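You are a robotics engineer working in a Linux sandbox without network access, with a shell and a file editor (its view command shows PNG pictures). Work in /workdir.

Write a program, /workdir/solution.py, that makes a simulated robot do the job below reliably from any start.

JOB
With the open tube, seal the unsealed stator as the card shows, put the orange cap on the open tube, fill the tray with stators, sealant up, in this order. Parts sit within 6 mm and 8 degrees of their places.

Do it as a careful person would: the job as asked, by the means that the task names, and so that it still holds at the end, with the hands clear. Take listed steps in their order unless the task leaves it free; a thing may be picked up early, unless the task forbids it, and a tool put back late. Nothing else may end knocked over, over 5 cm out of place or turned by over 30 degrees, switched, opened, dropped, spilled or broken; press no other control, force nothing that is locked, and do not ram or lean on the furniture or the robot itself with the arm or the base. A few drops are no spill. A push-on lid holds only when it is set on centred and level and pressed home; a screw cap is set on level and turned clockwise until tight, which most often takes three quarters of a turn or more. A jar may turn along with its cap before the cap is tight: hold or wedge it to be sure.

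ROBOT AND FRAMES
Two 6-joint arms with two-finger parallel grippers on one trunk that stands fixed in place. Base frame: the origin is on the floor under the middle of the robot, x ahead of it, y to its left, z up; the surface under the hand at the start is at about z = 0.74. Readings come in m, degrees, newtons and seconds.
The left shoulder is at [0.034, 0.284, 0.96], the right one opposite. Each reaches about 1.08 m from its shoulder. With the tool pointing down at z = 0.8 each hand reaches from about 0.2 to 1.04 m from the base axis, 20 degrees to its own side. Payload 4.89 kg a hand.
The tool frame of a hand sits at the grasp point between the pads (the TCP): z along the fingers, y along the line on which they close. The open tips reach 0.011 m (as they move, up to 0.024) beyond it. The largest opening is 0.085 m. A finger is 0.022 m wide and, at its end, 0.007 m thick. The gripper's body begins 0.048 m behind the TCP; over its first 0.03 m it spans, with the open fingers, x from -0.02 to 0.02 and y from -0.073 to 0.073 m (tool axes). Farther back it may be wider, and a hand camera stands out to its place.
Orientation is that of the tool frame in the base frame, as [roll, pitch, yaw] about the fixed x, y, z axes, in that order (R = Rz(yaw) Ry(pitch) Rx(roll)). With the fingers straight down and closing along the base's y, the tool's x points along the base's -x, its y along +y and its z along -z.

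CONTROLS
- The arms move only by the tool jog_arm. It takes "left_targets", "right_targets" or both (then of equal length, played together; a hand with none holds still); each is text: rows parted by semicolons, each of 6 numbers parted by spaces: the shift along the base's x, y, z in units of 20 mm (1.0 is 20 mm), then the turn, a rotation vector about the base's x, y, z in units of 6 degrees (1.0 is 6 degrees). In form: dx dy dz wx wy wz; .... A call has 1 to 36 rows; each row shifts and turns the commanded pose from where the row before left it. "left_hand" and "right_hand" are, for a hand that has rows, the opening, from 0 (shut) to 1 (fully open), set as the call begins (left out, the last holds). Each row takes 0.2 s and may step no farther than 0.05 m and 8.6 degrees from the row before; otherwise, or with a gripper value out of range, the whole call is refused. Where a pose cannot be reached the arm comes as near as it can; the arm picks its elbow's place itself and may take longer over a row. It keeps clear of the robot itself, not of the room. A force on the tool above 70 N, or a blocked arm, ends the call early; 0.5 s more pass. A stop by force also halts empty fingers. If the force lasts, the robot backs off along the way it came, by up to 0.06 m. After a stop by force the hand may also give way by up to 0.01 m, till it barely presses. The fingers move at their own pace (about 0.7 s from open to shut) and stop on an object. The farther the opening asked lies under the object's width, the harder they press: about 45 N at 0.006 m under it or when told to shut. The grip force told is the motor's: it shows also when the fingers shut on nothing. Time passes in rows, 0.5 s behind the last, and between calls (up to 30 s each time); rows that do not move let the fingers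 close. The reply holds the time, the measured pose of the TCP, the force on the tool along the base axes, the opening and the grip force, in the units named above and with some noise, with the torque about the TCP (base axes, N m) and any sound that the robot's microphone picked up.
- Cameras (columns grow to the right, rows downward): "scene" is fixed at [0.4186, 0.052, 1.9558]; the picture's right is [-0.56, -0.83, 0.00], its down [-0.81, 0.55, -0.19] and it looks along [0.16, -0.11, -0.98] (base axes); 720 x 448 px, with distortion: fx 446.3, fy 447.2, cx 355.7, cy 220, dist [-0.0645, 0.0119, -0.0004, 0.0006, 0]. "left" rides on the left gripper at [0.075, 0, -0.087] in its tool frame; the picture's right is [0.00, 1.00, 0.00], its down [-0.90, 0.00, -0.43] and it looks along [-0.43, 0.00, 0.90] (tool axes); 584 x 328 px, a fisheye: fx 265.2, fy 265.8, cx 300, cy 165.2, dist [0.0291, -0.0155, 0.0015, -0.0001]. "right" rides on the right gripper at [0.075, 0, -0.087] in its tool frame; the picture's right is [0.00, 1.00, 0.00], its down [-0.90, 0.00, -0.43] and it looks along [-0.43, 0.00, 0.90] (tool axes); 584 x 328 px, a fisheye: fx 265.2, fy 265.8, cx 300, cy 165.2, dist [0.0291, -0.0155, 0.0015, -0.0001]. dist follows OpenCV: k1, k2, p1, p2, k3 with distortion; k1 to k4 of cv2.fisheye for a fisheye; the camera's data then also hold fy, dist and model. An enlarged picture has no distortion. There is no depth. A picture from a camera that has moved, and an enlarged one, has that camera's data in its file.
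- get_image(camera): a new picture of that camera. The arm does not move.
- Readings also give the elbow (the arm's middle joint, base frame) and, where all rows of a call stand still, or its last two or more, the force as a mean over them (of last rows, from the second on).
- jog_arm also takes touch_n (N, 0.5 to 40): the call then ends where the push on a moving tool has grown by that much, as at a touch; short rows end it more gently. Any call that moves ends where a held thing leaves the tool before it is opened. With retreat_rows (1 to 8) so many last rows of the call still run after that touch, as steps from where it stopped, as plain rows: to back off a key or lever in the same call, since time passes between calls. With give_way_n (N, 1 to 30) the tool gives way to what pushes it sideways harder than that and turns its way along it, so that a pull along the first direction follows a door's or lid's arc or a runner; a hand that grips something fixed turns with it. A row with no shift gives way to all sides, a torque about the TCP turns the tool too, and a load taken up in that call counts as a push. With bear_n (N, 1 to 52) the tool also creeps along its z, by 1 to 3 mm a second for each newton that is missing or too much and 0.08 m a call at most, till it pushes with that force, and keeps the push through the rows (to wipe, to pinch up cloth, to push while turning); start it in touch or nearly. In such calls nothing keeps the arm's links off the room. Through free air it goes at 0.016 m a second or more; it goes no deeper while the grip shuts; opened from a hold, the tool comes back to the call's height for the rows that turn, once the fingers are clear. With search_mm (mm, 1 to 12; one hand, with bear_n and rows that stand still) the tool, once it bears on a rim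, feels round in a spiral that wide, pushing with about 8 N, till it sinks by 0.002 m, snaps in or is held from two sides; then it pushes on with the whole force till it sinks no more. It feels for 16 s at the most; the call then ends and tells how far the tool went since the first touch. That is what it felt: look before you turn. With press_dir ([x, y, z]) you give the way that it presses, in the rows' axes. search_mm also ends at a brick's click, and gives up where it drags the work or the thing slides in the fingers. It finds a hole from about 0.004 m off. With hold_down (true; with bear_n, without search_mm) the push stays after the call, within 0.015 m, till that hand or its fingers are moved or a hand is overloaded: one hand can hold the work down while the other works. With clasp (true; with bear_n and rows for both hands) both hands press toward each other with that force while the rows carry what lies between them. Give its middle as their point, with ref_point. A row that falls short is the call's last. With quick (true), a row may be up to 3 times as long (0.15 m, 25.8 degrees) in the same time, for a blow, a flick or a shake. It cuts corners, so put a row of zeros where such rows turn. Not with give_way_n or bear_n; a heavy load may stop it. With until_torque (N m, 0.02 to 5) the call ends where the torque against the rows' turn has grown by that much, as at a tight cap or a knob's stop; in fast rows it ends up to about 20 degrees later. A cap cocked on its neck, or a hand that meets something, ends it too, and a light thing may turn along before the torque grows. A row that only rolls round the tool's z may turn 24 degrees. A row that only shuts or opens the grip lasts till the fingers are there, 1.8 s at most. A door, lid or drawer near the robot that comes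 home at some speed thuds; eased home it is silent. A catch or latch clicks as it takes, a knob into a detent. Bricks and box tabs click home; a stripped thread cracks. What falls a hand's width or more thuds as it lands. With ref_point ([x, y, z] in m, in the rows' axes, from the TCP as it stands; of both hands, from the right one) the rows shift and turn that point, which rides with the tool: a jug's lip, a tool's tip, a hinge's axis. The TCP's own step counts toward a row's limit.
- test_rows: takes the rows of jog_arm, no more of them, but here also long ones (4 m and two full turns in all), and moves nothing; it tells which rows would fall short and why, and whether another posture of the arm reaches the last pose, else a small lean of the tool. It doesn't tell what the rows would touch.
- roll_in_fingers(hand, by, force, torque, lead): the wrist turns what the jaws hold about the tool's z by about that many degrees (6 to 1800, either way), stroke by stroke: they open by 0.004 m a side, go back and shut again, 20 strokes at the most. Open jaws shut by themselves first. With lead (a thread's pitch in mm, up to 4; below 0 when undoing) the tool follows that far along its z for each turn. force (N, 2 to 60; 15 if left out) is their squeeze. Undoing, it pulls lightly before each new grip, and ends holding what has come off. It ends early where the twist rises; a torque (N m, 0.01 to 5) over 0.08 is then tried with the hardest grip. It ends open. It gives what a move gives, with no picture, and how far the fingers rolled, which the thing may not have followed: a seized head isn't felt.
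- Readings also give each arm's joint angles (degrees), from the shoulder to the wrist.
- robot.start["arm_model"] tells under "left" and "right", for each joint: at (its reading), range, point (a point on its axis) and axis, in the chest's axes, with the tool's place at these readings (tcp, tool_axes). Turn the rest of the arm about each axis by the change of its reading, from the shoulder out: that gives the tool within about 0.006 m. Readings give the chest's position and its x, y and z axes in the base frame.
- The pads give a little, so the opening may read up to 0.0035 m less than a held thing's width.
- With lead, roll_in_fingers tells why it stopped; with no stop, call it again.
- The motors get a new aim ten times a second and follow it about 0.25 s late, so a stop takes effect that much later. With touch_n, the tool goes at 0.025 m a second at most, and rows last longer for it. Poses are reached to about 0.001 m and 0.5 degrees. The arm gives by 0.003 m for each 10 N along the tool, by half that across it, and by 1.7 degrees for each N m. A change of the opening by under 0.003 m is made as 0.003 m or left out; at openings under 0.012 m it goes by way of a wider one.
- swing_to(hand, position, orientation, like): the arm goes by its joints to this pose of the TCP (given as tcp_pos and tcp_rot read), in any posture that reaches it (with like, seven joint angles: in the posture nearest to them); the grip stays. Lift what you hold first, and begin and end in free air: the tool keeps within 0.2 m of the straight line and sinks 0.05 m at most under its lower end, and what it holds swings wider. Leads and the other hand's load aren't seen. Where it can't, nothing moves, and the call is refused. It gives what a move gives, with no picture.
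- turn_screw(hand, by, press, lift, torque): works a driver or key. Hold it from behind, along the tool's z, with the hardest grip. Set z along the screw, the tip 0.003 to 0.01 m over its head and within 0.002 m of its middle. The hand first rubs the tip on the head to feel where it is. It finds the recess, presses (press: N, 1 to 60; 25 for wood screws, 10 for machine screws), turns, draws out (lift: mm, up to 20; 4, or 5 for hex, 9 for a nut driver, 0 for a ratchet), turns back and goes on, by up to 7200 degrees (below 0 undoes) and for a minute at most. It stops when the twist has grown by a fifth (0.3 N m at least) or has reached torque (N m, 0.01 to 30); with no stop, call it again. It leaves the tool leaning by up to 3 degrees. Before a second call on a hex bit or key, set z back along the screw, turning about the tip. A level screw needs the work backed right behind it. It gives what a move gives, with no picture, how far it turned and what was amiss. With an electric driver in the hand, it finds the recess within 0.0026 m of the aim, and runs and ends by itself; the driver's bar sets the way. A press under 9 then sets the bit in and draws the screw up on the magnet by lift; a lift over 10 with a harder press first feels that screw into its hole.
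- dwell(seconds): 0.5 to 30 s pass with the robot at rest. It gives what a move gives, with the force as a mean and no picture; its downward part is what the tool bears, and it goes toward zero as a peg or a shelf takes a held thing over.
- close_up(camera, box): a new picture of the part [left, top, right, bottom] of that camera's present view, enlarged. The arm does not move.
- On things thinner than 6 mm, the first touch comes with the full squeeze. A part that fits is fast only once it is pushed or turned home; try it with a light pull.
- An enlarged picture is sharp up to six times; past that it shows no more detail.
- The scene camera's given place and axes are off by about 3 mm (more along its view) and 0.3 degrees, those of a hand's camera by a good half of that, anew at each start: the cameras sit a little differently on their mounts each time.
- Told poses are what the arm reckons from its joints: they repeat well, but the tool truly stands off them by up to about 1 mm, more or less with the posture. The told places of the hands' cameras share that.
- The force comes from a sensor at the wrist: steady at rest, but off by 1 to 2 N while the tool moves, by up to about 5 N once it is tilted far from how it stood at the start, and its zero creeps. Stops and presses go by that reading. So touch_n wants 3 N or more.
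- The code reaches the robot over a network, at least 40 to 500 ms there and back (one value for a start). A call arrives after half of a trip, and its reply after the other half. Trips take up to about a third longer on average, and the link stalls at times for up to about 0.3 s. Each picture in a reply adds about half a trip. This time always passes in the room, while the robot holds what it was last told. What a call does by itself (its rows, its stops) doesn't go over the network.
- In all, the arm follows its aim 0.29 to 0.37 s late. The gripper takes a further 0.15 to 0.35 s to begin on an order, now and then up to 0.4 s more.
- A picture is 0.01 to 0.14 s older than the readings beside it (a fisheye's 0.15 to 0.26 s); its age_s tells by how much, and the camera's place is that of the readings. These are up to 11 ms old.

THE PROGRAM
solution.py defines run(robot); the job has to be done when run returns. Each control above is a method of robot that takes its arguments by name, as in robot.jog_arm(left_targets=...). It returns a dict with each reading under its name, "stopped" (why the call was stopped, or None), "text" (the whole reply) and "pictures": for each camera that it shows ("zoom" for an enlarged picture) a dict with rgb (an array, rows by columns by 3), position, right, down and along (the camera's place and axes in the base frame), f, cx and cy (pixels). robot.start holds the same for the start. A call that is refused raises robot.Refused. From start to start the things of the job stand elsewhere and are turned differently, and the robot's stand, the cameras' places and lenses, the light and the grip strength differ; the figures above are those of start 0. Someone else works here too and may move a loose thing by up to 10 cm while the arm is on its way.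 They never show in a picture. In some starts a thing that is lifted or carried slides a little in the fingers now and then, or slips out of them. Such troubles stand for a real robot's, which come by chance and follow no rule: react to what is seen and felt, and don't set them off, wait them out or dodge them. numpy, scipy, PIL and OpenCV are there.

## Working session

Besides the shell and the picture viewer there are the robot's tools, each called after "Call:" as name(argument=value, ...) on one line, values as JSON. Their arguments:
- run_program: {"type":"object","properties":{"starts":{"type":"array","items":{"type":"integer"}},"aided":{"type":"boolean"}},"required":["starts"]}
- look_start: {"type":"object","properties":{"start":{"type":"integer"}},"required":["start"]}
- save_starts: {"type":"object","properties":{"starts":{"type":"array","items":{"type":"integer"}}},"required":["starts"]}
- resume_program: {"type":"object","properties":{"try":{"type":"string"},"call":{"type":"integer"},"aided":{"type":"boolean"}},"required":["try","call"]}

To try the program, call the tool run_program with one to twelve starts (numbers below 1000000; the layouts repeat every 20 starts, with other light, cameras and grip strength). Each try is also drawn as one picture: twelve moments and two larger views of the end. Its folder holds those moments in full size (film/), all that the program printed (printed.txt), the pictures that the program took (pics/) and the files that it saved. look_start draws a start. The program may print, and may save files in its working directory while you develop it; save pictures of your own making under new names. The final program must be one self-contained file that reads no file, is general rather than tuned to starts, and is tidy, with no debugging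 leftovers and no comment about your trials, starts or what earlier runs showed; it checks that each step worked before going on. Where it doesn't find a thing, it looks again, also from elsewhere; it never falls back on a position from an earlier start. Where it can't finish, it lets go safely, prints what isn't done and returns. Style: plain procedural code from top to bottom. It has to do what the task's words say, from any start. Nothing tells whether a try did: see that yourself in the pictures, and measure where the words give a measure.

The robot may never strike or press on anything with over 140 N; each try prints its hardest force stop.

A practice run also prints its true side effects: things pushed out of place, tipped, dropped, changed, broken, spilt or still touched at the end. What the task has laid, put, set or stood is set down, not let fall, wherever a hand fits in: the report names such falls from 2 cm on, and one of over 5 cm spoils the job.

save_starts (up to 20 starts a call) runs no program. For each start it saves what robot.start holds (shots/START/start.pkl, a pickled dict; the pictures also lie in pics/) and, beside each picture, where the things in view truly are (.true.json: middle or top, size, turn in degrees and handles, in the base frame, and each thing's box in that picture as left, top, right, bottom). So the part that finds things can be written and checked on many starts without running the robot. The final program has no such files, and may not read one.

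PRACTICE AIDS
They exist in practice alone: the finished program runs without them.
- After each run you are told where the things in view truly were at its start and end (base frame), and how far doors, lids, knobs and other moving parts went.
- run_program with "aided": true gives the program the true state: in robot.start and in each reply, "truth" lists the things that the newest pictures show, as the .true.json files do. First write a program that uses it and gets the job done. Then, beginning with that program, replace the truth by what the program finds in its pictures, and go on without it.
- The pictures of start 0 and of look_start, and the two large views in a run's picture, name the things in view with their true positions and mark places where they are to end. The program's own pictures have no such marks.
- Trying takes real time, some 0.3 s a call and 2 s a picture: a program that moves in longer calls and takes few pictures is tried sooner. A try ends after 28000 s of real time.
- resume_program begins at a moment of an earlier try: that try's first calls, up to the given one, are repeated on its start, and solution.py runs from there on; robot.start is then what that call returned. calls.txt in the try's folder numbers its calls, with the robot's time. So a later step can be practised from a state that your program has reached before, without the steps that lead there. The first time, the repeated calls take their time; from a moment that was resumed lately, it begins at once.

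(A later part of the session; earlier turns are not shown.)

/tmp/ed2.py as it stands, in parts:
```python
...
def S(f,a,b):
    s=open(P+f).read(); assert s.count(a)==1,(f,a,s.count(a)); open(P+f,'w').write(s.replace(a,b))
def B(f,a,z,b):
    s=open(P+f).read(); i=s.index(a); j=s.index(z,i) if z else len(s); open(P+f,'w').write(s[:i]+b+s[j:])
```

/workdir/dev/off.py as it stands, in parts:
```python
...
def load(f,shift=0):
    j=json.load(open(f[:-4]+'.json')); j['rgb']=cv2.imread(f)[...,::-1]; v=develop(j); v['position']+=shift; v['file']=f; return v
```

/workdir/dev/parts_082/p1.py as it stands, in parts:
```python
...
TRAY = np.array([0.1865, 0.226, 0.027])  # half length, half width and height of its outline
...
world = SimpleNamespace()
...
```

```bash
cd /workdir && cat dev/parts/p2a.py dev/parts/p2b.py dev/parts/p2c.py
```

```text
def develop(picture):
    """A picture with its camera's axes and its three channels, all free of the exposure."""
    red, green, blue = np.moveaxis(picture["rgb"].astype(np.float32) + 8, -1, 0)
    return dict(picture, position=np.array(picture["position"], float),
                axes=np.column_stack([picture["right"], picture["down"], picture["along"]]),
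                light=np.log(red + green + blue), yellow=np.log((red + green) / 2 / blue), orange=np.log(red / green))


def photo(hand, place=None, radius=None):
    """A picture from a hand's camera, whole or enlarged around a place."""
    tcp, axes = tool(hand)
    if place is None:
        picture = world.robot.get_image(camera=hand)["pictures"][hand]
    else:
        lens, local = world.lens[hand], (place - tcp) @ axes
        half = np.clip(lens["f"] * radius / np.linalg.norm(local - MOUNT), 24, 150)
        middle = np.clip(project(lens, local), half, np.subtract(lens["light"].shape[::-1], half))
        box = [int(edge) for edge in np.r_[middle - half, middle + half]]
        picture = world.robot.close_up(camera=hand, box=box)["pictures"]["zoom"]
    view = develop(picture)
    view["position"] += axes @ world.mount_error[hand]
    return view


def look_down(hand, spot, tilt=-25):
    """A wide view from high over a spot, or from as near to that as the arm reaches."""
    sideways = (-0.1, 0.55) if hand == "left" else (world.wall + 0.25, 0.05)
    eye = np.array([np.clip(spot[0], 0.42, 0.75), np.clip(spot[1], *sideways), TABLE + 0.43])
    tcp = eye - attitude(0, tilt) @ MOUNT
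    stretch = (tcp - WRIST * attitude(0, tilt)[:, 2])[:2] - BASES[hand]
    tcp[:2] -= stretch * max(0, 1 - 0.8 / np.linalg.norm(stretch))
    rise(hand, TABLE + 0.12)
    move(hand, tcp, 0, tilt)
    return photo(hand)


def outlooks(hand, spot):
    """Wide views of a spot, each from somewhere else."""
    for shift in ((0.05, 0), (0.2, 0.08), (-0.05, -0.15), (-0.05, 0.18), (0.25, -0.18), (0.3, 0.25)):
        yield look_down(hand, spot[:2] + shift)


def sample(view, channel, points, blur=0.0):
    """A channel's values at points of the base frame, smoothed over blur; NaN outside the picture."""
    image = view[channel]
    sigma = blur * view["f"] / np.linalg.norm(points.reshape(-1, 3)[0] - view["position"])
    if sigma > 0.4:
        image = cv2.GaussianBlur(image, (0, 0), sigma)
    pixels = project(view, points).astype(np.float32).reshape(-1, points.shape[-2], 2)
    return cv2.remap(image, pixels, None, cv2.INTER_LINEAR, borderValue=np.nan).reshape(points.shape[:-1])


def polar(radius, angle, height):
    """Points in metres, from radii and heights in millimetres and angles in degrees."""
    radius, angle, height = np.broadcast_arrays(radius, np.radians(angle), height)
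    return np.stack([radius * np.cos(angle), radius * np.sin(angle), height], -1).reshape(-1, 3) / 1000


def unit(vectors):
    return vectors / np.linalg.norm(vectors, axis=-1, keepdims=True)


def frame(poses, eye=None):
    """Axes of a thing. A pose is x, y, z, then the yaw and the lean about the base's x and y.

    A round thing's pose ends with its axis instead: that is its z, and its x faces the eye.
    """
    if eye is not None:
        along = unit(poses[..., 3:])
        sideways = unit(np.cross(along, eye - poses[..., :3]))
        return np.stack([np.cross(sideways, along), sideways, along], -1)
    tipped = Rotation.from_rotvec(np.radians(poses[..., [4, 5, 5]] * [1, 1, 0]))
    return (tipped * Rotation.from_rotvec(np.radians(poses[..., 3:4]) * UP)).as_matrix()


def placed(poses, points, eye=None):
    return poses[..., None, :3] + points @ np.swapaxes(frame(poses, eye), -1, -2)


def likeness(views, model, poses, scale):
    """How well the pictures show a model at each pose, from -1 to 1.

    A model lists pairs of points, the first higher than the second in a channel by about some contrast.
    """
    total = weights = 0.0
    for channel, high, low, contrast, weight in model(1000 * scale):
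        for view in views:
            points = placed(poses, np.vstack([high, low]), view["position"] if model in ROUND else None)
            values = sample(view, channel, points, scale / 2)
            steps = np.nan_to_num(values[..., :len(high)] - values[..., len(high):]) / contrast
            total = total + weight * np.mean(steps / (1 + np.abs(steps)), -1)
            weights += weight
    return total / weights


def scatter(centre, reach, count):
    """Poses strewn evenly around one."""
    return centre + np.multiply(reach, np.random.default_rng(0).uniform(-1, 1, (count, len(centre))))


def fit(views, model, seeds, spread, scale, finest, count=300):
    """Breed the best poses, in ever smaller steps and ever finer detail; give the best and its likeness."""
    dice = np.random.default_rng(0)
    poses, spread = np.atleast_2d(seeds), np.array(spread, float)
    for _ in range(16):
        poses = poses[np.argsort(-likeness(views, model, poses, scale))[:count // 15]]
        parents, aunts, uncles = poses[dice.integers(len(poses), size=(3, count))]
        poses = np.vstack([poses, parents + 0.5 * (aunts - uncles) * dice.integers(2, size=(count, 1))
                           + spread * dice.normal(size=parents.shape) * dice.random((count, 1))])
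        if model in ROUND:
            poses[:, 3:] = unit(poses[:, 3:])
        spread, scale = spread * 0.8, max(finest, scale * 0.8)
    scores = likeness(views, model, poses, finest)
    return poses[np.argmax(scores)], scores.max()


def plan(centre, reach, cells):
    """A level square of points."""
    steps = np.linspace(-reach, reach, cells)
    return centre + np.stack(np.meshgrid(steps, steps, 0, indexing="ij"), -1)[:, :, 0]


def patches(view, centre, reach, level):
    """Points and area of each patch on a level square that is yellower than the bench by that much."""
    grid = plan(centre, reach, 500)
    mask = np.nan_to_num(sample(view, "yellow", grid), nan=-9) > np.median(view["yellow"]) + level
    count, labels = cv2.connectedComponents(mask.astype(np.uint8))
    points, labels = grid[mask], labels[mask]
    return [(points[labels == label], np.sum(labels == label) * (reach / 250) ** 2) for label in range(1, count)]


# What the things look like; gap is the fineness of detail in millimetres

def blot_model(gap):
    """A stator from afar: a dark disc with a yellow tape."""
    around, tape = np.arange(0, 360, 10), np.linspace(-14, 14, 5)
    return [("light", polar(45 + gap, around, 13), polar(33, around, 20), 0.5, min(1.5, gap / 2)),
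            ("yellow", polar(33, tape, 25 - tape ** 2 / 50), polar(33, tape + 180, 25), 0.5, 1)]


def on_poles(along, across, height):
    """Points on each of the seven poles without tape."""
    along, across = np.broadcast_arrays(along, across)
    angles = np.degrees(np.arctan2(across, along)) + np.arange(45, 360, 45)[:, None]
    return polar(np.hypot(along, across), angles, height)


def stator_model(gap):
    """A stator from near: also the hub's bright ring, the poles' shoes, and their pale squares with a dot in each."""
    twice, (x, y) = np.arange(0, 720, 15), np.array([[1, 0, -1, 0], [0, 1, 0, -1]])
    beside = 14.9 + np.where(twice < 360, -1, 1) * (0.8 + 1.4 * gap)
    pairs = [("light", polar(14.9 + gap / 4, twice, 21), polar(beside, twice, 21), 0.5, 1),
             ("light", on_poles(37, [-14, 14], 20), on_poles(37, [-8, 8], 20), 0.5, 1),
             ("light", on_poles(40.7 + gap, [-5, 0, 5], 25), on_poles(38, [-5, 0, 5], 25), 0.5, 1),
             ("light", on_poles(31.3 + 1.8 * x, 1.8 * y, 23.6), on_poles(31.3, np.zeros(4), 23.6), 0.3, 1.5),
             ("light", on_poles(31.3 + 2 * x, 2 * y, 23.6), on_poles(31.3 + 3.5 * x, 3.5 * y, 23.6), 0.3, 1.5)]
    return blot_model(gap) + pairs[:5 if gap < 1.5 else 3]


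def tray_model(gap):
    """The clear tray is yellower than the bench, most so along its rim."""
    runs = np.linspace(-0.95, 0.95, 25)
    rim = np.array([point for side in (-1, 1) for along in runs for point in ([side, along, 1], [along, side, 1])])
    outward = np.trunc(rim) * [1, 1, 0] * (1 + gap) / 1000
    return [("yellow", rim * TRAY - outward, rim * TRAY + outward, 0.05, 1)]


def flanks(radii, heights, offset):
    return polar(np.maximum(np.tile(radii, 2) + offset, 0), np.repeat([90, -90], len(radii)), np.tile(heights, 2))


def nozzle_model(gap):
    """The tube's dark cone, from the drop at its tip to the white neck."""
    runs, front = np.linspace(4, 34, 16), np.linspace(-45, 45, 5)
    radii = 1.08 + 0.1125 * runs
    return [("light", flanks(radii, runs, 0.2 + gap), flanks(radii, runs, -0.2 - gap), 0.5, 2),
            ("light", polar(5.2 + gap, front, 38.2 + gap), polar(5, front, 37.9 - gap), 0.5, 1)]


def cap_model(gap):
    """The orange cap, from its mouth up."""
    runs, front = np.r_[np.linspace(1.5, 7, 6), np.linspace(12, 38, 8)], np.linspace(-60, 60, 7)
    radii = np.where(runs < 9, 7, np.interp(runs, [9, 40], [5.75, 3.5]))
    return [("yellow", flanks(radii, runs, -0.2 - gap), flanks(radii, runs, 0.2 + gap), 0.5, 2),
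            ("yellow", polar(7, front, 0.2 + gap), polar(7, front, -0.2 - gap), 0.5, 1)]


def capped_model(gap):
    """The cap as it sits on the nozzle, from the nozzle's tip on."""
    return [(channel, high * [1, 1, -1] + 0.039 * UP, low * [1, 1, -1] + 0.039 * UP, contrast, weight)
            for channel, high, low, contrast, weight in cap_model(gap)]


def stripes(runs):
    return np.array([[3, across, along] for along in runs for across in (-11, -7, 7, 11)]) / 1000


def body_edges(runs, offset):
    return flanks(np.interp(runs, [55, 138], [13, 19.3]), runs, offset)


def tube_model(gap):
    """Nozzle or cap, the black band between the pale label and the pale tail, and the outline of these three."""
    band, pale, wide = np.r_[116:133:5], np.r_[58:105:9, 142:168:8], gap + 0.5
    return (capped_model(gap) if world.capped else nozzle_model(gap)) + [
        ("light", stripes([111 - wide, 136.5 + wide]), stripes([111 + wide, 136.5 - wide]), 0.3, 2),
        ("light", stripes([58, 62, 106, 143, 153, 163]), stripes(np.r_[116:132:3]), 0.3, 2),
        ("light", body_edges(band, wide), body_edges(band, -wide), 0.3, 1.5),
        ("light", body_edges(pale, -wide), body_edges(pale, wide), 0.1, 3)]


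ROUND = (nozzle_model, tube_model, cap_model)


# Finding things in pictures

def fit_stator(view, guess, reach, lift=0.0, slope=0.0):
    """The pose of the stator near a guess, and its likeness."""
    seeds = scatter(np.r_[guess[:3], 0, 0, 0], [reach, reach, lift, 180, slope, slope], 20000 if slope else 4000)
    spread = np.array([0.003, 0.003, min(lift, 0.005), 15, min(slope, 8), min(slope, 8)])
    pose, _ = fit([view], stator_model, seeds, spread, 0.003, 0.0003, 600)
    return fit([view], stator_model, pose, spread / 4, 0.0005, 0.0003)


def flat_fit(view, pose):
    """The pose of a stator that lies flat very near a known pose, and its likeness."""
    seeds = scatter(np.r_[at_height(pose, TABLE), pose[3], 0, 0], [0.004, 0.004, 0, 6, 0, 0], 1500)
    return fit([view], stator_model, seeds, [0.001, 0.001, 0, 2, 0, 0], 0.0008, 0.0003)


def free_fit(view, pose):
    """A stator's pose refined in all six of its freedoms, and its likeness."""
    return fit([view], stator_model, pose, [0.001, 0.001, 0.003, 2, 3, 3], 0.001, 0.0003)


def sight_stator(view, guess, reach):
    """The pose and likeness of a stator near a guess: flat on the bench, unless it clearly is raised or leans."""
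    flat = fit_stator(view, at_height(guess, TABLE), reach)
    best = free_fit(view, flat[0])
    for height, steepest in ((0.034, 20), (0.018, 40), (0.025, 60)):
        if best[1] < 0.47:
            raised = fit_stator(view, at_height(guess, TABLE + height), 0.035, 0.012, steepest)
            best = raised if raised[1] > best[1] else best
    return flat if flat[1] > best[1] - 0.05 else best


def hub(pose):
    return placed(pose, 0.021 * UP[None])[0]


def lean(pose):
    return np.hypot(pose[4], pose[5])


def bare_joints(view, pose):
    """How many of a stator's joints still shine."""
    around = plan(np.zeros(3), 0.001, 5).reshape(-1, 3)
    radii, angles, _ = np.transpose(JOINTS)
    joints = sample(view, "light", placed(pose, polar(radii, angles, 22.5))[:, None] + around)
    plastic = sample(view, "light", placed(pose, polar(23, [85, 95, 245, 255], 21))[:, None] + around)
    return np.sum(np.median(joints, 1) > np.median(plastic) + 0.7)


def change(before, after, joint):
    """The share of a joint's near surroundings that looks different in the second picture."""
    rings = joint + polar(np.r_[0.5:3.6:0.5, 10:17][:, None], np.arange(0, 360, 10), 0)
    near, far = np.split(sample(after, "light", rings, 0.0003) - sample(before, "light", rings, 0.0003), 2)
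    return np.mean(np.abs(near - np.nanmedian(far)) > 0.12)


def fit_tray(view, guess):
    seeds = scatter(np.r_[guess[:2], TABLE, 0, 0, 0], [0.16, 0.16, 0, 30, 0, 0], 10000)
    return fit([view], tray_model, seeds, [0.01, 0.01, 0, 3, 0, 0], 0.015, 0.0015)


def yellow_spots(view, level):
    found = patches(view, at_height(view["position"], TABLE + 0.02), 0.45, level)
    return [points.mean(0) for points, area in found if 30e-6 < area < 1200e-6]


def spot_stators(view):
    """Places in a wide view where a tape may belong to a stator, each with its likeness."""
    found = []
    for tape in yellow_spots(view, 0.7):
        seeds = [np.r_[at_height(tape - 0.033 * heading(yaw), TABLE), yaw, 0, 0] for yaw in range(0, 360, 10)]
        pose, score = fit([view], blot_model, seeds, [0.004, 0.004, 0, 8, 0, 0], 0.005, 0.004, 60)
        found.append((pose[:3], score))
    return found


def lying(tip, yaw, lift=0.0):
    """The pose of a tube on the bench with its tail toward yaw."""
    return np.r_[at_height(tip, TABLE + 0.0193 + lift), heading(yaw) - 0.105 * UP]


def spot_tubes(view, guess):
    """The pose and likeness of what is most like a lying tube in each square around a guess, the best first."""
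    found = []
    for centre in plan(guess[:3] + WAIST * guess[3:], 0.16, 5).reshape(-1, 3):
        seeds = [lying(middle[:3] - 0.1 * heading(middle[3]), middle[3], middle[2])
                 for middle in scatter(np.r_[centre[:2], 0.01, 0], [0.045, 0.045, 0.01, 180], 20000)]
        found.append(fit([view], tube_model, seeds, [0.003, 0.003, 0.003, 0.02, 0.02, 0], 0.005, 0.002))
    return sorted(found, key=lambda sighting: -sighting[1])


def fit_tube(views, guess):
    """The pose and likeness of the tube near a guess, even if it rests on something."""
    seeds = scatter(guess, [0.02, 0.02, 0.02, 0.12, 0.12, 0.25], 20000)
    pose, _ = fit(views, tube_model, seeds, [0.003, 0.003, 0.005, 0.03, 0.03, 0.06], 0.004, 0.001, 600)
    return fit(views, tube_model, pose, [0.001, 0.001, 0.003, 0.01, 0.01, 0.04], 0.001, 0.0005)


def spot_caps(view, guess, reach):
    """The points of each orange patch that has a cap's size, the nearest to the guess first."""
    found = [points for points, area in patches(view, at_height(guess, TABLE + 0.01), reach, 0.4)
             if 50e-6 < area < 900e-6
             and 0.25 < np.percentile(sample(view, "orange", points[:, None]), 85) - np.median(view["orange"]) < 0.6]
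    return sorted(found, key=lambda points: apart(points.mean(0), guess))


def spot_wall(view):
    """The y at which the bench ends at the wall on the right, and how clearly the colour changes there."""
    below = view["position"] + 0.25 * view["axes"][:, 2]
    grid = plan(at_height(below - [0, 0.35, 0], TABLE), 0.3, 301)[75:-75]
    steps = 0.0
    for channel in ("yellow", "orange"):
        values = sample(view, channel, grid, 0.002)
        steps = steps + np.abs(np.median(np.nan_to_num(values[:, 6:] - values[:, :-6]), 0))
    return grid[0, 3 + np.argmax(steps), 1], steps.max()


def sight_bead(view, pose):
    """The middle and the volume (cubic millimetres) of the round bead at a nozzle's tip, as far off as that tip."""
    axes = frame(np.r_[pose[:3], pose[:3] - view["position"]], pose[:3] + pose[3:])
    arc = polar(1, np.linspace(65, 295, 24), 0) @ axes.T
    best, reach = np.array([0, 0, 2.15]), np.array([3, 1.5, 1.35])
    for _ in range(3):
        beads = scatter(best, reach, 20000)
        middles = pose[:3] + beads[:, :2] @ axes[:, :2].T / 1000
        outer, inner = (sample(view, "light", middles[:, None] + (beads[:, 2, None, None] + gap) * arc, 0.00005)
                        for gap in (0.25, -0.25))
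        index = np.argmax(np.mean(np.minimum(np.nan_to_num(outer - inner), 0.9), 1))
        best, reach = beads[index], reach / 4
    return middles[index], 4.19 * best[2] ** 3


def neck_run(view, pose):
    """How many millimetres from a nozzle's tip the picture shows its dark cone to meet the white neck."""
    runs = np.arange(28, 46, 0.1)
    profile = sample(view, "light", placed(pose, polar(5, 0, runs), view["position"]), 0.0003)
    return runs[np.argmax(np.nan_to_num(np.diff(profile)))]
```

```bash
cd /workdir && cat dev/parts/p3a.py dev/parts/p3b.py
```

```text
# Getting to know the place

def get_bearings(robot):
    """Note how the cameras sit on the hands, and find the wall, the tray and the row of things before it."""
    world.robot, world.readings = robot, robot.start
    world.lens, world.mount_error, world.capped, world.seated = {}, {}, False, set()
    for hand in BASES:
        view, (tcp, axes) = develop(robot.start["pictures"][hand]), tool(hand)
        world.lens[hand] = dict(view, position=(view["position"] - tcp) @ axes, axes=axes.T @ view["axes"])
        world.mount_error[hand] = np.zeros(3)
    world.wall, clearness = spot_wall(develop(robot.start["pictures"]["right"]))
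    for tilt in (-10, -25):
        if clearness < 0.05:
            move("right", tool("right")[0] + 0.04 * UP, 0, tilt)
            world.wall, clearness = spot_wall(photo("right"))
    if clearness < 0.05:
        raise RuntimeError("the end of the bench was not found")
    world.tray = np.r_[(tool("left")[0] + tool("right")[0]) / 2 + [0.1, 0, 0], 0, 0, 0]
    park("left")
    see_tray("right")


def see_tray(hand):
    """Find where the tray stands now; give the wide view."""
    side = 1 if hand == "left" else -1
    for shift in ((-0.08, 0.1), (-0.08, 0.1), (0, 0), (-0.16, 0.04), (0.06, 0.16), (-0.1, -0.1)):
        guess = world.tray
        view = look_down(hand, guess[:2] + np.multiply(shift, [1, side]), -12)
        pose, score = fit_tray(view, guess)
        if score > 0.27:
            world.tray = pose
            if apart(pose, guess) < 0.06:
                return view
    raise RuntimeError("the tray was not found")


def on_tray(place, margin):
    return np.all(np.abs((place - world.tray[:3]) @ frame(world.tray))[:2] < TRAY[:2] + margin)


def strain(hand, place, yaw, tilt):
    """How ill a stance suits a place: by the arm's reach and twist, the wall, and the card behind the tray."""
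    wrist = place - WRIST * attitude(yaw, tilt)[:, 2]
    twist = abs(yaw - bearing(wrist[:2] - BASES[hand]))
    excess = [apart(wrist, BASES[hand]) - 0.88, -3 * wall_margin(hand, place, yaw, tilt),
              wrist[0] - world.tray[0] - 0.16, (twist - 135) / 500, (tilt - 20) / 200]
    return 1000 * np.maximum(excess, 0).sum() + abs(tilt) + tilt / 10 + twist / 30


def pocket_stance(hand, pocket, tilt):
    """Strain, yaw and lowest TCP height for a pocket; fingers go deeper where they lie toward other pockets."""
    options = []
    for turn in (-90, 0, 90):
        roomy = abs(POCKETS[pocket, 0 if turn else 1]) < 0.1
        yaw, height = world.tray[3] + turn, TABLE + (0.0365 if roomy else 0.0435) + 0.00017 * abs(tilt)
        options.append((strain(hand, placed(world.tray, POCKETS)[pocket], yaw, tilt) + 5 * (not roomy), yaw, height))
    return min(options)


def plan_grasp(hand, pose, others=(), pocket=None):
    """Yaw and tilt for taking a stator, and the tilt at which the hand will then hold it level."""
    normal = frame(pose)[:, 2] if lean(pose) > 8 else UP
    yaws = (bearing(normal), bearing(-normal)) if lean(pose) > 8 else range(-135, 136, 15)
    skews = {skew: abs(skew) if pocket is None else pocket_stance(hand, pocket, skew)[0] for skew in range(-33, 25, 3)}
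    options = []
    for yaw in yaws:
        square = np.degrees(np.arctan2(-normal @ heading(yaw), normal[2]))
        bother = abs(yaw - stance(hand)[0]) / 20
        for finger in hub(pose) + np.outer([-0.047, 0.047], heading(yaw + 90)):
            bother += sum(2000 * max(0, 0.058 - apart(finger, other)) for other in others)
            bother += 10 * sum(on_tray(finger, margin) for margin in (0.005, 0.012, 0.02))
        options += [(strain(hand, hub(pose), yaw, square + skew) + cost + bother, yaw, square + skew, skew)
                    for skew, cost in skews.items()]
    return min(options)[1:]


def inspect(hand, place, others=(), pocket=None):
    """Hover over a stator and look closely; give its pose and the picture, or None for a pose."""
    pose = np.r_[at_height(place, TABLE), 0, 0, 0]
    for _ in range(3):
        yaw, tilt, _ = plan_grasp(hand, pose, others, pocket)
        move(hand, hub(pose) - 0.11 * attitude(yaw, tilt)[:, 2], yaw, tilt, OPEN)
        view, guess = photo(hand, hub(pose), 0.075), pose
        pose, score = sight_stator(view, guess, 0.03)
        if score > 0.42 and apart(hub(pose), hub(guess)) < 0.02 and apart(pose[4:], guess[4:]) < 10:
            return pose, view
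        if score < 0.23:
            break
    return None, view


def find_stator(guess, wanted):
    """With the right hand, the pose of the stator nearest to a guess whose close picture is as wanted."""
    tried = []
    for view in outlooks("right", guess):
        places = [place for place, score in spot_stators(view) if score > 0.45 and apart(place, guess) < 0.25]
        for place in sorted(places, key=lambda place: apart(place, guess)):
            if all(apart(place, other) > 0.02 for other in tried):
                pose, close = inspect("right", place)
                if pose is not None and wanted(close, pose):
                    return pose
                if pose is not None:
                    tried.append(pose)
    raise RuntimeError("the unsealed stator was not found")


def calibrate(hand, pose):
    """Correct a camera's place on its hand by three looks at a stator on the bench; tell whether they agree."""
    equations, targets = [], []
    for yaw in (-90, 0, 90):
        move(hand, hub(pose) + 0.11 * UP, yaw, 0)
        view = photo(hand, hub(pose), 0.05)
        found, score = free_fit(view, fit_stator(view, at_height(pose, TABLE), 0.01)[0])
        if score < 0.5:
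            return False
        equations.append(np.hstack([tool(hand)[1], -np.eye(3)[:, :2]]))
        targets.append((TABLE + 0.021) * UP - hub(found))
    equations, targets = np.vstack(equations), np.concatenate(targets)
    solution = np.linalg.lstsq(equations, targets, rcond=None)[0]
    if np.abs(equations @ solution - targets).max() > 0.002:
        return False
    world.mount_error[hand] += solution[:3]
    pose[:2] = solution[3:]
    return True


def find_unsealed():
    """Find the stator with bare joints, and calibrate both cameras on it."""
    pose, waiting = world.tray - [0.28, 0, 0, 0, 0, 0], ["right", "left"]
    for _ in range(4):
        pose = find_stator(pose, lambda view, found: bare_joints(view, found) >= 3)
        if "right" in waiting and calibrate("right", pose):
            waiting.remove("right")
        park("right")
        if "right" not in waiting and calibrate("left", pose):
            return pose
        park("left")
    raise RuntimeError("the cameras could not be calibrated")


# The tube

def tail_yaw(pose):
    return bearing(pose[3:])


def waist(pose):
    return pose[:3] + WAIST * pose[3:]


def nozzle():
    """The pose of the tube in the left hand: its tip, and the way to its tail."""
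    tcp, axes = tool("left")
    return np.r_[tcp + axes @ world.held[:3], axes @ world.held[3:]]


def note_nozzle(pose):
    tcp, axes = tool("left")
    world.held = np.r_[(pose[:3] - tcp) @ axes, unit(pose[3:]) @ axes]


def point_nozzle(tip, yaw, elevation, **how):
    """Take the held tube's tip to a place, with its tail toward yaw and its nozzle raised by the elevation."""
    tilt = np.degrees(np.arctan2(-world.held[3], -world.held[5])) - 90 - elevation
    return move("left", tip - attitude(yaw, tilt) @ world.held[:3], yaw, tilt, **how) and holds("left")


def watch(place):
    """Aim the right camera at a place from the side."""
    move("right", place + 0.233 * (UP - heading(130)) - attitude(130, 20) @ MOUNT, 130, 20)


def glance(guess):
    """The nozzle's pose at a guess's height and the volume of its bead, by the left camera; or two Nones."""
    view = photo("left", guess[:3] + 0.018 * guess[3:], 0.032)
    seeds = scatter(guess, [0.008, 0.008, 0, 0.1, 0.1, 0], 3000)
    pose, score = fit([view], nozzle_model, seeds, [0.001, 0.001, 0, 0.01, 0.01, 0], 0.001, 0.0002)
    return (pose, sight_bead(view, pose)[1]) if score > 0.33 else (None, None)


def see_nozzle(shift=0.0):
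    """Measure the held nozzle with both cameras, the right one's place mended by a shift; give the pictures or None."""
    guess = nozzle()
    views = [photo(hand, guess[:3] + 0.018 * guess[3:], 0.035) for hand in BASES]
    views[1]["position"] += shift
    seeds = scatter(guess, [0.008, 0.008, 0.008, 0.15, 0.15, 0.15], 10000)
    pose, score = fit(views, nozzle_model, seeds, [0.001, 0.001, 0.001, 0.02, 0.02, 0.02], 0.002, 0.0002, 600)
    if score < 0.33:
        return None
    note_nozzle(pose)
    return views


def see_bead(shift):
    """Place the held tube's tip right behind its bead; give the bead's volume and the run from the tip to the neck."""
    views = see_nozzle(shift)
    if views is None:
        return 0, None
    (near, volume), (far, _) = (sight_bead(view, nozzle()) for view in views)
    left, right = (view["position"] for view in views)
    depths = np.linalg.lstsq(np.column_stack([near - left, right - far]), right - left, rcond=None)[0]
    middle = left + depths[0] * (near - left)
    if np.linalg.norm(middle - nozzle()[:3]) > 0.004:
        return 0, None
    note_nozzle(np.r_[middle + np.cbrt(volume / 4.19) / 1000 * nozzle()[3:], nozzle()[3:]])
    return volume, neck_run(views[0], nozzle())


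def square_grasp(pose, along, side):
    """TCP, yaw and tilt that hold a tube so far from its tip; side is -1 for a hand turned the other way round."""
    yaw, tilt = bearing(side * pose[3:]), side * np.degrees(np.arcsin(pose[5]))
    return pose[:3] + along * pose[3:] - 0.0165 * attitude(yaw, tilt)[:, 2], yaw, tilt


def easy_side(pose):
    return 1 if abs(tail_yaw(pose)) < 110 else -1


def find_tube():
    """The pose of the tube, from two places close above it."""
    park("right")
    for view in outlooks("left", waist(world.tube)):
        tried = []
        for pose, score in spot_tubes(view, world.tube):
            if score > 0.42 and len(tried) < 3 and all(apart(pose, other) > 0.02 for other in tried):
                tried.append(pose)
                yaw, views = bearing(easy_side(pose) * pose[3:]), []
                for shift in np.outer([-0.04, 0.04], heading(yaw + 90)):
                    move("left", at_height(waist(pose) + shift, TABLE + 0.18), yaw, 0, 0.042)
                    views.append(photo("left", waist(pose), 0.11))
                pose, score = fit_tube(views, pose)
                if score > 0.43:
                    return pose
    raise RuntimeError("the tube was not found")


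def fetch_tube(pose):
    """Take the tube from wherever it has fallen, by its neck or else its body, and lay it where it was at first."""
    world.tube = pose
    for along, opening in ((NECK, 0.019), (WAIST, 0.037)):
        (tcp, *taken), (home, *laid) = (square_grasp(tube, along, easy_side(pose)) for tube in (pose, world.tube_home))
        height = max(TABLE + 0.075, tcp[2] + 0.04)
        if move("left", at_height(tcp, height), *taken, opening):
            lower("left", tcp)
        if np.linalg.norm(tool("left")[0] - tcp) < 0.004:
            held = grip("left", 0.009) if along == NECK else lift_tube()
            if held and rise("left", height) and move("left", at_height(home, height), *laid):
                lower("left", home, 3)
                world.tube = world.tube_home
            grip("left", opening)
            break
        rise("left", height)
    rise("left", TABLE + 0.12)


def locate_tube(hemmed):
    """The pose of the tube lying free at its place; it is fetched there first if it is not."""
    for _ in range(8):
        pose = find_tube()
        if world.tube_home is None:
            world.tube_home = lying(pose, tail_yaw(pose))
            world.tube_home[0] -= max(0, waist(pose)[0] - (world.tray[0] - TRAY[0] - 0.05))
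        astray = apart(waist(pose), waist(world.tube_home)) > 0.02 or pose[3:] @ world.tube_home[3:] < 0.98
        if not (hemmed or astray or waist(pose)[2] > TABLE + 0.016):
            return pose
        fetch_tube(pose)
        hemmed = False
    raise RuntimeError("the tube could not be fetched")


def straddle_tube(tilt):
    """Bring the open left fingers around the lying tube's body at this tilt; give the volume of its bead."""
    bumps = 0
    for _ in range(12):
        close = bumps < 2 and np.linalg.norm(tool("left")[0] - waist(world.tube)) < 0.03
        pose, volume = glance(world.tube) if close else (None, None)
        if pose is None:
            grip("left", 0.042)
            pose, bumps = locate_tube(bumps == 2), 0
        yaw = tail_yaw(pose)
        world.tube = lying(pose, yaw)
        depth, lift = 0.0145 + max(0, tilt) / 1e4, max(0, -tilt) / 1.2e4
        tcp = waist(world.tube) - depth * attitude(yaw, tilt)[:, 2] + lift * UP
        if volume is None:
            move("left", tcp + 0.04 * UP, yaw, tilt)
        elif np.linalg.norm(tool("left")[0] - tcp) < 0.0025 and np.allclose(stance("left"), (yaw, tilt), atol=3):
            note_nozzle(world.tube)
            return volume
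        move("left", tcp, yaw, tilt, step=0.005, touch_n=4)
        bumps += tool("left")[0][2] > tcp[2] + 0.0025
    raise RuntimeError("the tube could not be reached")


def close_on_tube(wanted):
    """Close on the tube with about the wanted force; give the force felt, and learn how far the tube gives.

    The jaws would dent it on their way to an opening just under its width, so they are always asked for less.
    """
    opening = world.girth - max(0.001 + wanted * world.give, 0.0021)
    grip("left", opening)
    force = reading("left", "gripper_force")
    if 2.5 < force < 25:
        world.girth = (world.girth + reading("left", "width")) / 2
        world.give = 0.3 * world.give + 0.7 * (world.girth - opening - 0.001) / force
    else:
        world.girth = max(world.girth - 0.001, 0.027)
    return force


def lift_tube():
    """Lift the straddled tube in a grip too light to make it flow; tell whether it is held."""
    for attempt in range(10):
        if 5 < close_on_tube(7.5) < 10 + 0.1 * attempt:
            return rise("left", tool("left")[0][2] + 0.03) and holds("left")
        grip("left", 0.036)
    return False


def lay_tube():
    """Lay the tube where it was at first, and open the fingers; tell whether it stayed in them till then."""
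    tip, yaw = world.tube_home[:3], tail_yaw(world.tube_home)
    if holds("left") and point_nozzle(tip + 0.03 * UP, yaw, 6):
        point_nozzle(tip, yaw, 6, step=0.004, touch_n=3)
    world.tube, kept = lying(nozzle(), tail_yaw(nozzle())), holds("left")
    grip("left", 0.042)
    return kept


# Sealing

def draw_bead(wanted):
    """Squeeze the lying tube in small pulses until a bead of the wanted volume hangs at its tip."""
    volume = straddle_tube(-40)
    for _ in range(20):
        if volume > wanted:
            return
        force = close_on_tube(world.firmness + min(wanted + 6 - volume, 24) / FLOW)
        grip("left", 0.036)
        before, volume = volume, straddle_tube(-40)
        firmness = force - (volume - before) / FLOW
        if force < 25 and (volume - before > 4 or firmness > world.firmness):
            world.firmness = np.clip((world.firmness + firmness) / 2, 7, 15)
    raise RuntimeError("no sealant comes out")


def touch_joint(aim):
    """Bring the nozzle right over its aim, lower it straight down, let the bead run off, and draw back."""
    for _ in range(5):
        miss = aim + 0.007 * UP - nozzle()[:3]
        if np.linalg.norm(miss * [1, 1, 0.3]) > 0.0004:
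            jog("left", [row(miss * [0.7, 0.7, 1])])
    for height in (0.002, 0.0007, 0.0):
        jog("left", [row(min(aim[2] + height - nozzle()[2], 0) * UP / 3)] * 3)
    pause(2)
    point_nozzle(aim + 0.016 * UP, *DABBING)


def dab(stator, witnessed, aim):
    """Set the held tube's bead on a joint; give the volume that went there, or None if the stator has moved."""
    station = at_height(stator[:3] + 0.055 * heading(90), TABLE + 0.042)
    volume, neck = see_bead((stator - witnessed)[:3]) if point_nozzle(station, *DABBING) else (0, None)
    if volume < BEAD / 3 or not point_nozzle(aim + 0.016 * UP, *DABBING):
        return 0
    found, score = flat_fit(photo("right", hub(stator), 0.045), witnessed)
    moved = score < 0.3 or apart(found, witnessed) > 0.001 or abs(wrap(found[3] - witnessed[3])) > 3
    before = photo("left", aim + 0.025 * UP, 0.045)
    if moved or abs(neck_run(before, nozzle()) - neck) > 0.9:
        point_nozzle(station, *DABBING)
        return None if moved else 0
    touch_joint(aim)
    after = photo("left", aim + 0.025 * UP, 0.045)
    steady = holds("left") and abs(neck_run(after, nozzle()) - neck) < 2
    shows = change(before, after, aim - 0.0015 * UP) > 0.45
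    left_over = glance(nozzle())[1] if point_nozzle(station, *DABBING) else None
    if left_over is None:
        return volume if shows else 0
    return max(volume - left_over, 0) if shows or steady else 0


def seal_joints(stator, bare):
    """Put a bead on each joint in the list and strike it off; stop early if the stator has moved."""
    watched = hub(stator)
    watch(watched)
    move("left", hub(stator) + 0.039 * heading(DABBING[0]) + 0.098 * UP, DABBING[0], 22)
    sightings = [flat_fit(photo(hand, hub(stator), 0.045), stator) for hand in BASES]
    (stator, _), (witnessed, _) = sightings
    misses, owed = 0, BEAD
    while bare and misses < 4 and min(score for _, score in sightings) > 0.3:
        draw_bead(max(owed, BEAD / 2))
        watch(watched)
        aim = placed(stator, polar(*bare[0]))[0] - LANDING - 0.0003 * misses * UP
        given = dab(stator, witnessed, aim) if lift_tube() else 0
        lay_tube()
        if given is None:
            return
        misses, owed = misses + 1, owed - given
        if owed < BEAD / 3:
            misses, owed = 0, BEAD
            bare.pop(0)


def seal_stator():
    world.stator = find_unsealed()
    world.tube, world.tube_home = lying(world.stator[:3] + [0, 0.1, 0], 90), None
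    world.girth, world.give, world.firmness = 0.0293, 0.00017, 10.3
    bare = list(JOINTS)
    for _ in range(8):
        seal_joints(world.stator, bare)
        park("left")
        if not bare:
            return
        world.stator = find_stator(world.stator, lambda view, found: True)
    raise RuntimeError(f"{len(bare)} joints are still bare")
```

```bash
cd /workdir && cat dev/parts/p3c.py; ls dev; ls runs | tail -30
```

```text
# Capping

def find_cap():
    """The middle of the cap on the bench, and the way from there to its mouth."""
    for view in outlooks("right", world.cap):
        for points in spot_caps(view, world.cap, 0.4)[:2]:
            place = points.mean(0)
            for _ in range(3):
                move("right", at_height(place, TABLE + 0.22) - attitude(0, -15) @ MOUNT, 0, -15, 0.028)
                found = spot_caps(photo("right", place, 0.06), place, 0.05)
                if not found:
                    break
                before, place = place, found[0].mean(0)
                if apart(before, place) < 0.015:
                    spans, ways = np.linalg.eigh(np.cov(found[0].T))
                    runs = (found[0] - place) @ ways[:, 2]
                    if spans[2] < 4 * spans[1]:
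                        return place, -UP
                    return place, -np.sign(np.mean(runs ** 3)) * ways[:, 2]
    raise RuntimeError("the cap was not found")


def take_cap(slant):
    """Take the cap with the right hand, at a slant if it lies.

    Give the tilt that holds its mouth down, and the mouth's place in the tool frame.
    """
    for yaw in (90, 0, 45, -45, 90, 0):
        world.cap, mouthward = find_cap()
        if mouthward[2] < -0.5:
            tilt, upright = 0, 0
            tcp, mouth = at_height(world.cap, TABLE + 0.035), at_height(world.cap, TABLE)
        else:
            yaw = bearing(mouthward if slant == 0 and mouthward[0] > 0 else -mouthward)
            tilt, upright = -slant, 90 - slant
            mouth = at_height(world.cap + 0.0175 * mouthward, TABLE + 0.007)
            tcp = at_height(mouth - (0.02 + slant / 2200) * mouthward, TABLE + 0.026)
        if move("right", tcp + 0.035 * UP, yaw, tilt):
            lower("right", tcp)
        if np.linalg.norm(tool("right")[0] - tcp) < 0.004:
            grip("right", 0.006)
            tcp, axes = tool("right")
            if reading("right", "width") < 0.016 and rise("right", tcp[2] + 0.045) and holds("right"):
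                return upright, (mouth - tcp) @ axes
            grip("right", 0.028)
    raise RuntimeError("the cap could not be taken")


def fetch_cap():
    """Hold the tube out of the way, and bring the cap back to its place from wherever it has fallen."""
    home = world.cap
    park("right")
    for shift in ([0, 0, 0.05], [0, 0.22, 0.05]):
        move("left", tool("left")[0] + shift)
    take_cap(0)
    move("right", at_height(tool("right")[0], TABLE + 0.09), 90)
    set_down("right", home)
    world.cap = home


def fit_cap(views, mouth):
    seeds = scatter(np.r_[mouth, UP], [0.006, 0.006, 0.008, 0.2, 0.2, 0], 8000)
    return fit(views, cap_model, seeds, [0.001, 0.001, 0.001, 0.02, 0.02, 0], 0.002, 0.0003)


def cap_depth():
    """How far down the upright nozzle the cap's mouth lies, or None if the cap is not on it."""
    pose = nozzle()
    view = photo("left", pose[:3] + 0.025 * pose[3:], 0.04)
    depths = np.arange(0.01, 0.05, 0.0001)
    scores = likeness([view], cap_model, np.array([np.r_[pose[:3] + depth * pose[3:], -pose[3:]] for depth in depths]),
                      0.0005)
    return depths[np.argmax(scores)] if scores.max() > 0.25 else None


def stand_tube():
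    """Hold the tube upright, its tail all but on the bench so that the grip stays light; tell whether it is so."""
    straddle_tube(10)
    top = at_height(world.tube_home[:3] + 0.085 * world.tube_home[3:], TABLE + 0.175)
    if not (lift_tube() and rise("left", TABLE + 0.09) and point_nozzle(top + 0.015 * UP, 60, 90)):
        return False
    watch(top - 0.01 * UP)
    if see_nozzle() is None:
        return False
    point_nozzle(top, 60, 90, step=0.003, touch_n=3)
    return holds("left") and see_nozzle() is not None


def carry_cap(route, offset, tilt):
    """Take the held cap's mouth, at this offset from the TCP, through these places; tell whether it got there."""
    return all(move("right", place - offset, 90, tilt) and holds("right") for place in route)


def slip_cap_on():
    """Measure the held cap beside the upright nozzle and slide it on; if it won't go, put it back."""
    tilt, mouth = take_cap(35)
    offset, tip = attitude(90, tilt) @ mouth, nozzle()[:3]
    approach = [at_height(tip - [0, 0.1, 0], TABLE + 0.05), tip - [0, 0.1, 0.025], tip - [0, 0.03, 0.025]]
    crossing = [approach[-1], tip + [0, -0.03, 0.012], tip + 0.012 * UP]
    beside = carry_cap(approach, offset, tilt)
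    for _ in range(3):
        if not (beside and holds("left")):
            break
        tcp = tool("right")[0]
        pose, score = fit_cap([photo(hand, tcp + offset + 0.015 * UP, 0.03) for hand in BASES], tcp + offset)
        if score < 0.25:
            break
        offset = pose[:3] - tcp
        if carry_cap(crossing[1:], offset, tilt):
            lower("right", tip + 0.034 * nozzle()[3:] - offset, 3)
            if (tool("right")[0] + offset)[2] < tip[2] - 0.02:
                grip("right", 0.035)
                rise("right", tip[2] + 0.05)
                return
        beside = carry_cap(crossing[::-1], offset, tilt)
    if holds("right") and carry_cap([*approach[1::-1], at_height(world.cap, TABLE + 0.03)], offset, tilt):
        lower("right", at_height(world.cap, TABLE - 0.003) - offset)
    grip("right", 0.035)


def press_cap():
    """Press on the cap with shut fingertips while the bench backs the tube; tell whether it clicked."""
    contact = nozzle()[:3] + 0.028 * UP
    move("right", contact + 0.022 * UP, 90, 0)
    grip("right", 0)
    lower("right", contact - 0.006 * UP)
    for _ in range(14):
        clicked = "snap" in world.readings["text"]
        if clicked or reading("right", "wrist_force")[2] > 48:
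            break
        jog("right", [row(-0.001 * UP)] * 2)
    rise("right", contact[2] + 0.04)
    return clicked


def put_tube_back():
    """Lay the upright tube down again; tell whether it stayed in the fingers till then."""
    park("right")
    if not holds("left"):
        return False
    rise("left", tool("left")[0][2] + 0.02)
    return lay_tube()


def cap_tube():
    world.cap, standing = world.stator[:3] - [0, 0.13, 0], False
    for _ in range(10):
        if not (standing and holds("left")):
            put_tube_back()
            standing = stand_tube()
            continue
        if cap_depth() is None:
            slip_cap_on()
        if cap_depth() is None:
            fetch_cap()
            standing = False
        elif press_cap():
            world.capped = True
            if not put_tube_back():
                grip("left", 0.042)
                locate_tube(False)
            park("left")
            return
    raise RuntimeError("the cap did not click home")
aim.py
an.py
beads.py
build.sh
crop.py
dabl.py
dabs.py
depth.py
desc.py
ds.py
e1.py
e10.py
e11.py
e12.py
e2.py
e3.py
e4.py
e5.py
e6.py
e7.py
e7h.py
e8.py
e9.py
g0.py
g1.py
g2.py
grips.py
hover.py
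kin.py
lib0.py
lifts.py
mklook.py
mont.py
off.py
parts
parts_030
parts_041
parts_046
parts_050
parts_070
parts_073
parts_080
parts_082
pic.py
rect.py
resume.py
seq.py
sm.py
summ.py
trace.py
tri.py
tri2.py
vols.py
vt.py
x_124.py
x_capdrop.py
x_descend.py
x_look.py
x_neck.py
x_noise.py
x_seal.py
x_survey.py
x_sweep.py
x_tubedrop.py
082_start10
082_start11
082_start12
082_start13
082_start14
082_start15
082_start16
082_start5
082_start6
082_start8
083_start154
083_start155
083_start156
083_start157
083_start158
083_start159
083_start160
083_start161
083_start162
083_start163
083_start164
083_start165
084_start1
084_start158
084_start16
084_start19
084_start2
084_start3
084_start4
084_start7
```

```bash
cd /workdir && ls shots | head -30 && python3 - <<'E'
import json,glob
d=json.load(open(sorted(glob.glob('shots/0/pics/*scene*.true.json')+glob.glob('shots/0/*scene*.true.json'))[0]))
print(json.dumps(d)[:2500])
E
```

```text
0
1
10
11
115
12
124
13
14
15
16
17
18
19
2
3
4
5
6
7
8
9
{"time_s": 0.0, "things": [{"name": "open tube", "centre": [0.429, -0.012, 0.75], "size": [0.025, 0.038, 0.171], "yaw": -92.0, "tilt": 84, "foot_top_z": [0.728, 0.771], "box": [344, 273, 402, 313]}, {"name": "unsealed stator", "centre": [0.441, -0.189, 0.753], "size": [0.08, 0.08, 0.026], "yaw": -22.0, "tilt": 0, "foot_top_z": [0.74, 0.766], "box": [411, 235, 441, 265]}, {"name": "taped stator", "centre": [0.517, 0.164, 0.753], "size": [0.08, 0.08, 0.026], "yaw": 3.0, "tilt": 0, "foot_top_z": [0.74, 0.766], "box": [286, 285, 317, 316]}, {"name": "taped stator", "centre": [0.658, 0.178, 0.753], "size": [0.08, 0.08, 0.026], "yaw": -105.0, "tilt": 0, "foot_top_z": [0.74, 0.766], "box": [254, 244, 284, 274]}, {"name": "taped stator", "centre": [0.843, 0.174, 0.753], "size": [0.08, 0.08, 0.026], "yaw":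 89.0, "tilt": 0, "foot_top_z": [0.74, 0.766], "box": [220, 188, 250, 217]}, {"name": "taped stator", "centre": [0.452, 0.286, 0.753], "size": [0.08, 0.08, 0.026], "yaw": -117.0, "tilt": 0, "foot_top_z": [0.74, 0.766], "box": [261, 331, 292, 363]}, {"name": "taped stator", "centre": [0.585, 0.366, 0.753], "size": [0.08, 0.08, 0.026], "yaw": -1.0, "tilt": 0, "foot_top_z": [0.74, 0.766], "box": [209, 318, 239, 336]}, {"name": "taped stator", "centre": [0.854, 0.331, 0.753], "size": [0.08, 0.08, 0.026], "yaw": 65.0, "tilt": 0, "foot_top_z": [0.74, 0.766], "box": [170, 217, 192, 246]}, {"name": "taped stator", "centre": [0.455, -0.439, 0.753], "size": [0.08, 0.08, 0.026], "yaw": -119.0, "tilt": 0, "foot_top_z": [0.74, 0.766], "box": [480, 180, 510, 210]}, {"name": "taped stator", "centre": [0.648, -0.455, 0.753], "size": [0.08, 0.08, 0.026], "yaw": 0.0, "tilt": 0, "foot_top_z": [0.74, 0.766], "box": [444, 124, 473, 153]}, {"name": "taped stator", "centre": [0.778, -0.485, 0.753], "size": [0.08, 0.08, 0.026], "yaw": -63.0, "tilt": 0, "foot_top_z": [0.74, 0.766], "box": [426, 83, 454, 112]}, {"name": "taped stator", "centre": [0.442, -0.596, 0.753], "size": [0.08, 0.08, 0.026], "yaw": -85.0, "tilt": 0, "foot_top_z": [0.74, 0.766], "box": [526, 155, 556, 183]}, {"name": "taped stator", "centre": [0.601, -0.616, 0.753], "size": [0.08, 0.08, 0.026], "yaw": 15.0, "tilt": 0, "foot_top_z": [0.74, 0.766], "box": [500, 110, 521, 136]}, {"name": "orange cap", "centre": [0.396, -0.318, 0.76], "size": [0.014, 0.014, 0.04], "yaw": -96.0, "tilt": 0, "foot_top_z": [0.74, 0.78], "box": [469, 235, 477, 241]}, {"name": "batch stator tray", "centre": [0.71, -0.13, 0.758], "size": [0.381,
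```

View /workdir/start0/pics/000_scene.png

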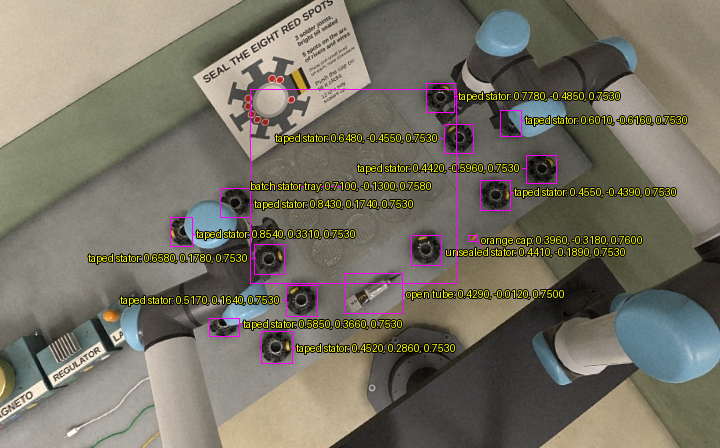

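```bash
cd /workdir && python3 - <<'E'
import json,glob,numpy as np
R=[]
for s in range(20):
    f=sorted(glob.glob(f'shots/{s}/pics/*scene*.true.json')+glob.glob(f'shots/{s}/*scene*.true.json'))[0]
    t=json.load(open(f))['things']
    tr=[x for x in t if 'tray' in x['name']][0]['centre']
    for x in t:
        if x['name']=='taped stator': R.append(np.subtract(x['centre'],tr)[:2])
R=np.array(R); print(len(R),R.min(0),R.max(0), np.abs(R[:,1]).min())
print(sorted(np.round(R[:,1],2))[-8:], sorted(np.round(R[:,0],2))[-8:])
E
python3 - <<'E'
exec(open('/tmp/ed2.py').read())
S('p3d.py','''def next_stator(hand, duds):''','''def beside_tray(place):
    """Whether a place is on the free bench around the tray, not on the card behind it or the boxes farther off."""
    ahead, aside = np.abs(place[:2] - world.tray[:2] + [0.1, 0])
    return aside < 0.7 and (aside > TRAY[1] + 0.03 or ahead < TRAY[0] + 0.13)


def next_stator(hand, duds):''')
E
sed -n '/def beside_tray/,/def take_stator/p' dev/parts/p3d.py
```

```text
220 [-0.308 -0.532] [0.22  0.566] 0.253
[np.float64(0.52), np.float64(0.52), np.float64(0.52), np.float64(0.54), np.float64(0.55), np.float64(0.55), np.float64(0.55), np.float64(0.57)] [np.float64(0.14), np.float64(0.15), np.float64(0.15), np.float64(0.16), np.float64(0.18), np.float64(0.18), np.float64(0.19), np.float64(0.22)]
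def beside_tray(place):
    """Whether a place is on the free bench around the tray, not on the card behind it or the boxes farther off."""
    ahead, aside = np.abs(place[:2] - world.tray[:2] + [0.1, 0])
    return aside < 0.7 and (aside > TRAY[1] + 0.03 or ahead < TRAY[0] + 0.13)


def next_stator(hand, duds):
    """A stator for this hand that is not yet seated, strays on the tray first; and the places of those around it."""
    for view in surveys(hand):
        filled = placed(world.tray, POCKETS)[list(world.seated)]
        found = [(place, score) for place, score in spot_stators(view) if np.all(apart(filled, place) > 0.025)]
        sure = [place for place, score in found if score > 0.48]
        strays = [place for place, _ in found if on_tray(place, -0.01)]
        loose = [place for place in sure if (place[1] > world.tray[1] + 0.1) == (hand == "left")]
        loose.sort(key=lambda place: apart(place, world.tray))
        for place in strays + loose:
            if apart(place, BASES[hand]) < 1 and all(apart(place, dud) > 0.02 for dud in duds):
                return place, [other for other in sure + strays if apart(other, place) > 0.025]
    return None, []


def take_stator(hand, pose, yaw, tilt):
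```

```bash
cd /workdir && python3 - <<'E'
exec(open('/tmp/ed2.py').read())
B('p3d.py','def beside_tray(place):','def next_stator(hand, duds):','''def on_free_bench(place):
    """Whether a stator may lie there: not on the card behind the tray, nor among the boxes far to its side."""
    ahead, aside = place[0] - world.tray[0], abs(place[1] - world.tray[1])
    return aside < 0.7 and (aside > TRAY[1] + 0.02 or ahead < TRAY[0] + 0.03)


''')
S('p3d.py','sure = [place for place, score in found if score > 0.48]','sure = [place for place, score in found if score > 0.48 and on_free_bench(place)]')
E
sh dev/build.sh; awk 'length>120' solution.py; python3 -m pyflakes solution.py 2>&1 | head; tail -15 solution.py; cp -r dev/parts dev/parts_085; md5sum solution.py
```

```text
1257 solution.py
python3.13: No module named pyflakes
        elif holds(hand):
            set_down(hand, tool(hand)[0])
        park(hand)


def run(robot):
    steps = [("sealing the stator", seal_stator), ("capping the tube", cap_tube), ("filling the tray", fill_tray)]
    try:
        get_bearings(robot)
        while steps:
            steps[0][1]()
            steps.pop(0)
    except (RuntimeError, robot.Refused) as trouble:
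        print(f"Not done: {', '.join(name for name, _ in steps)} ({trouble}).")
        let_go()
1df69e0aa7ef1e143c00bb2b69b8fdca  solution.py
```

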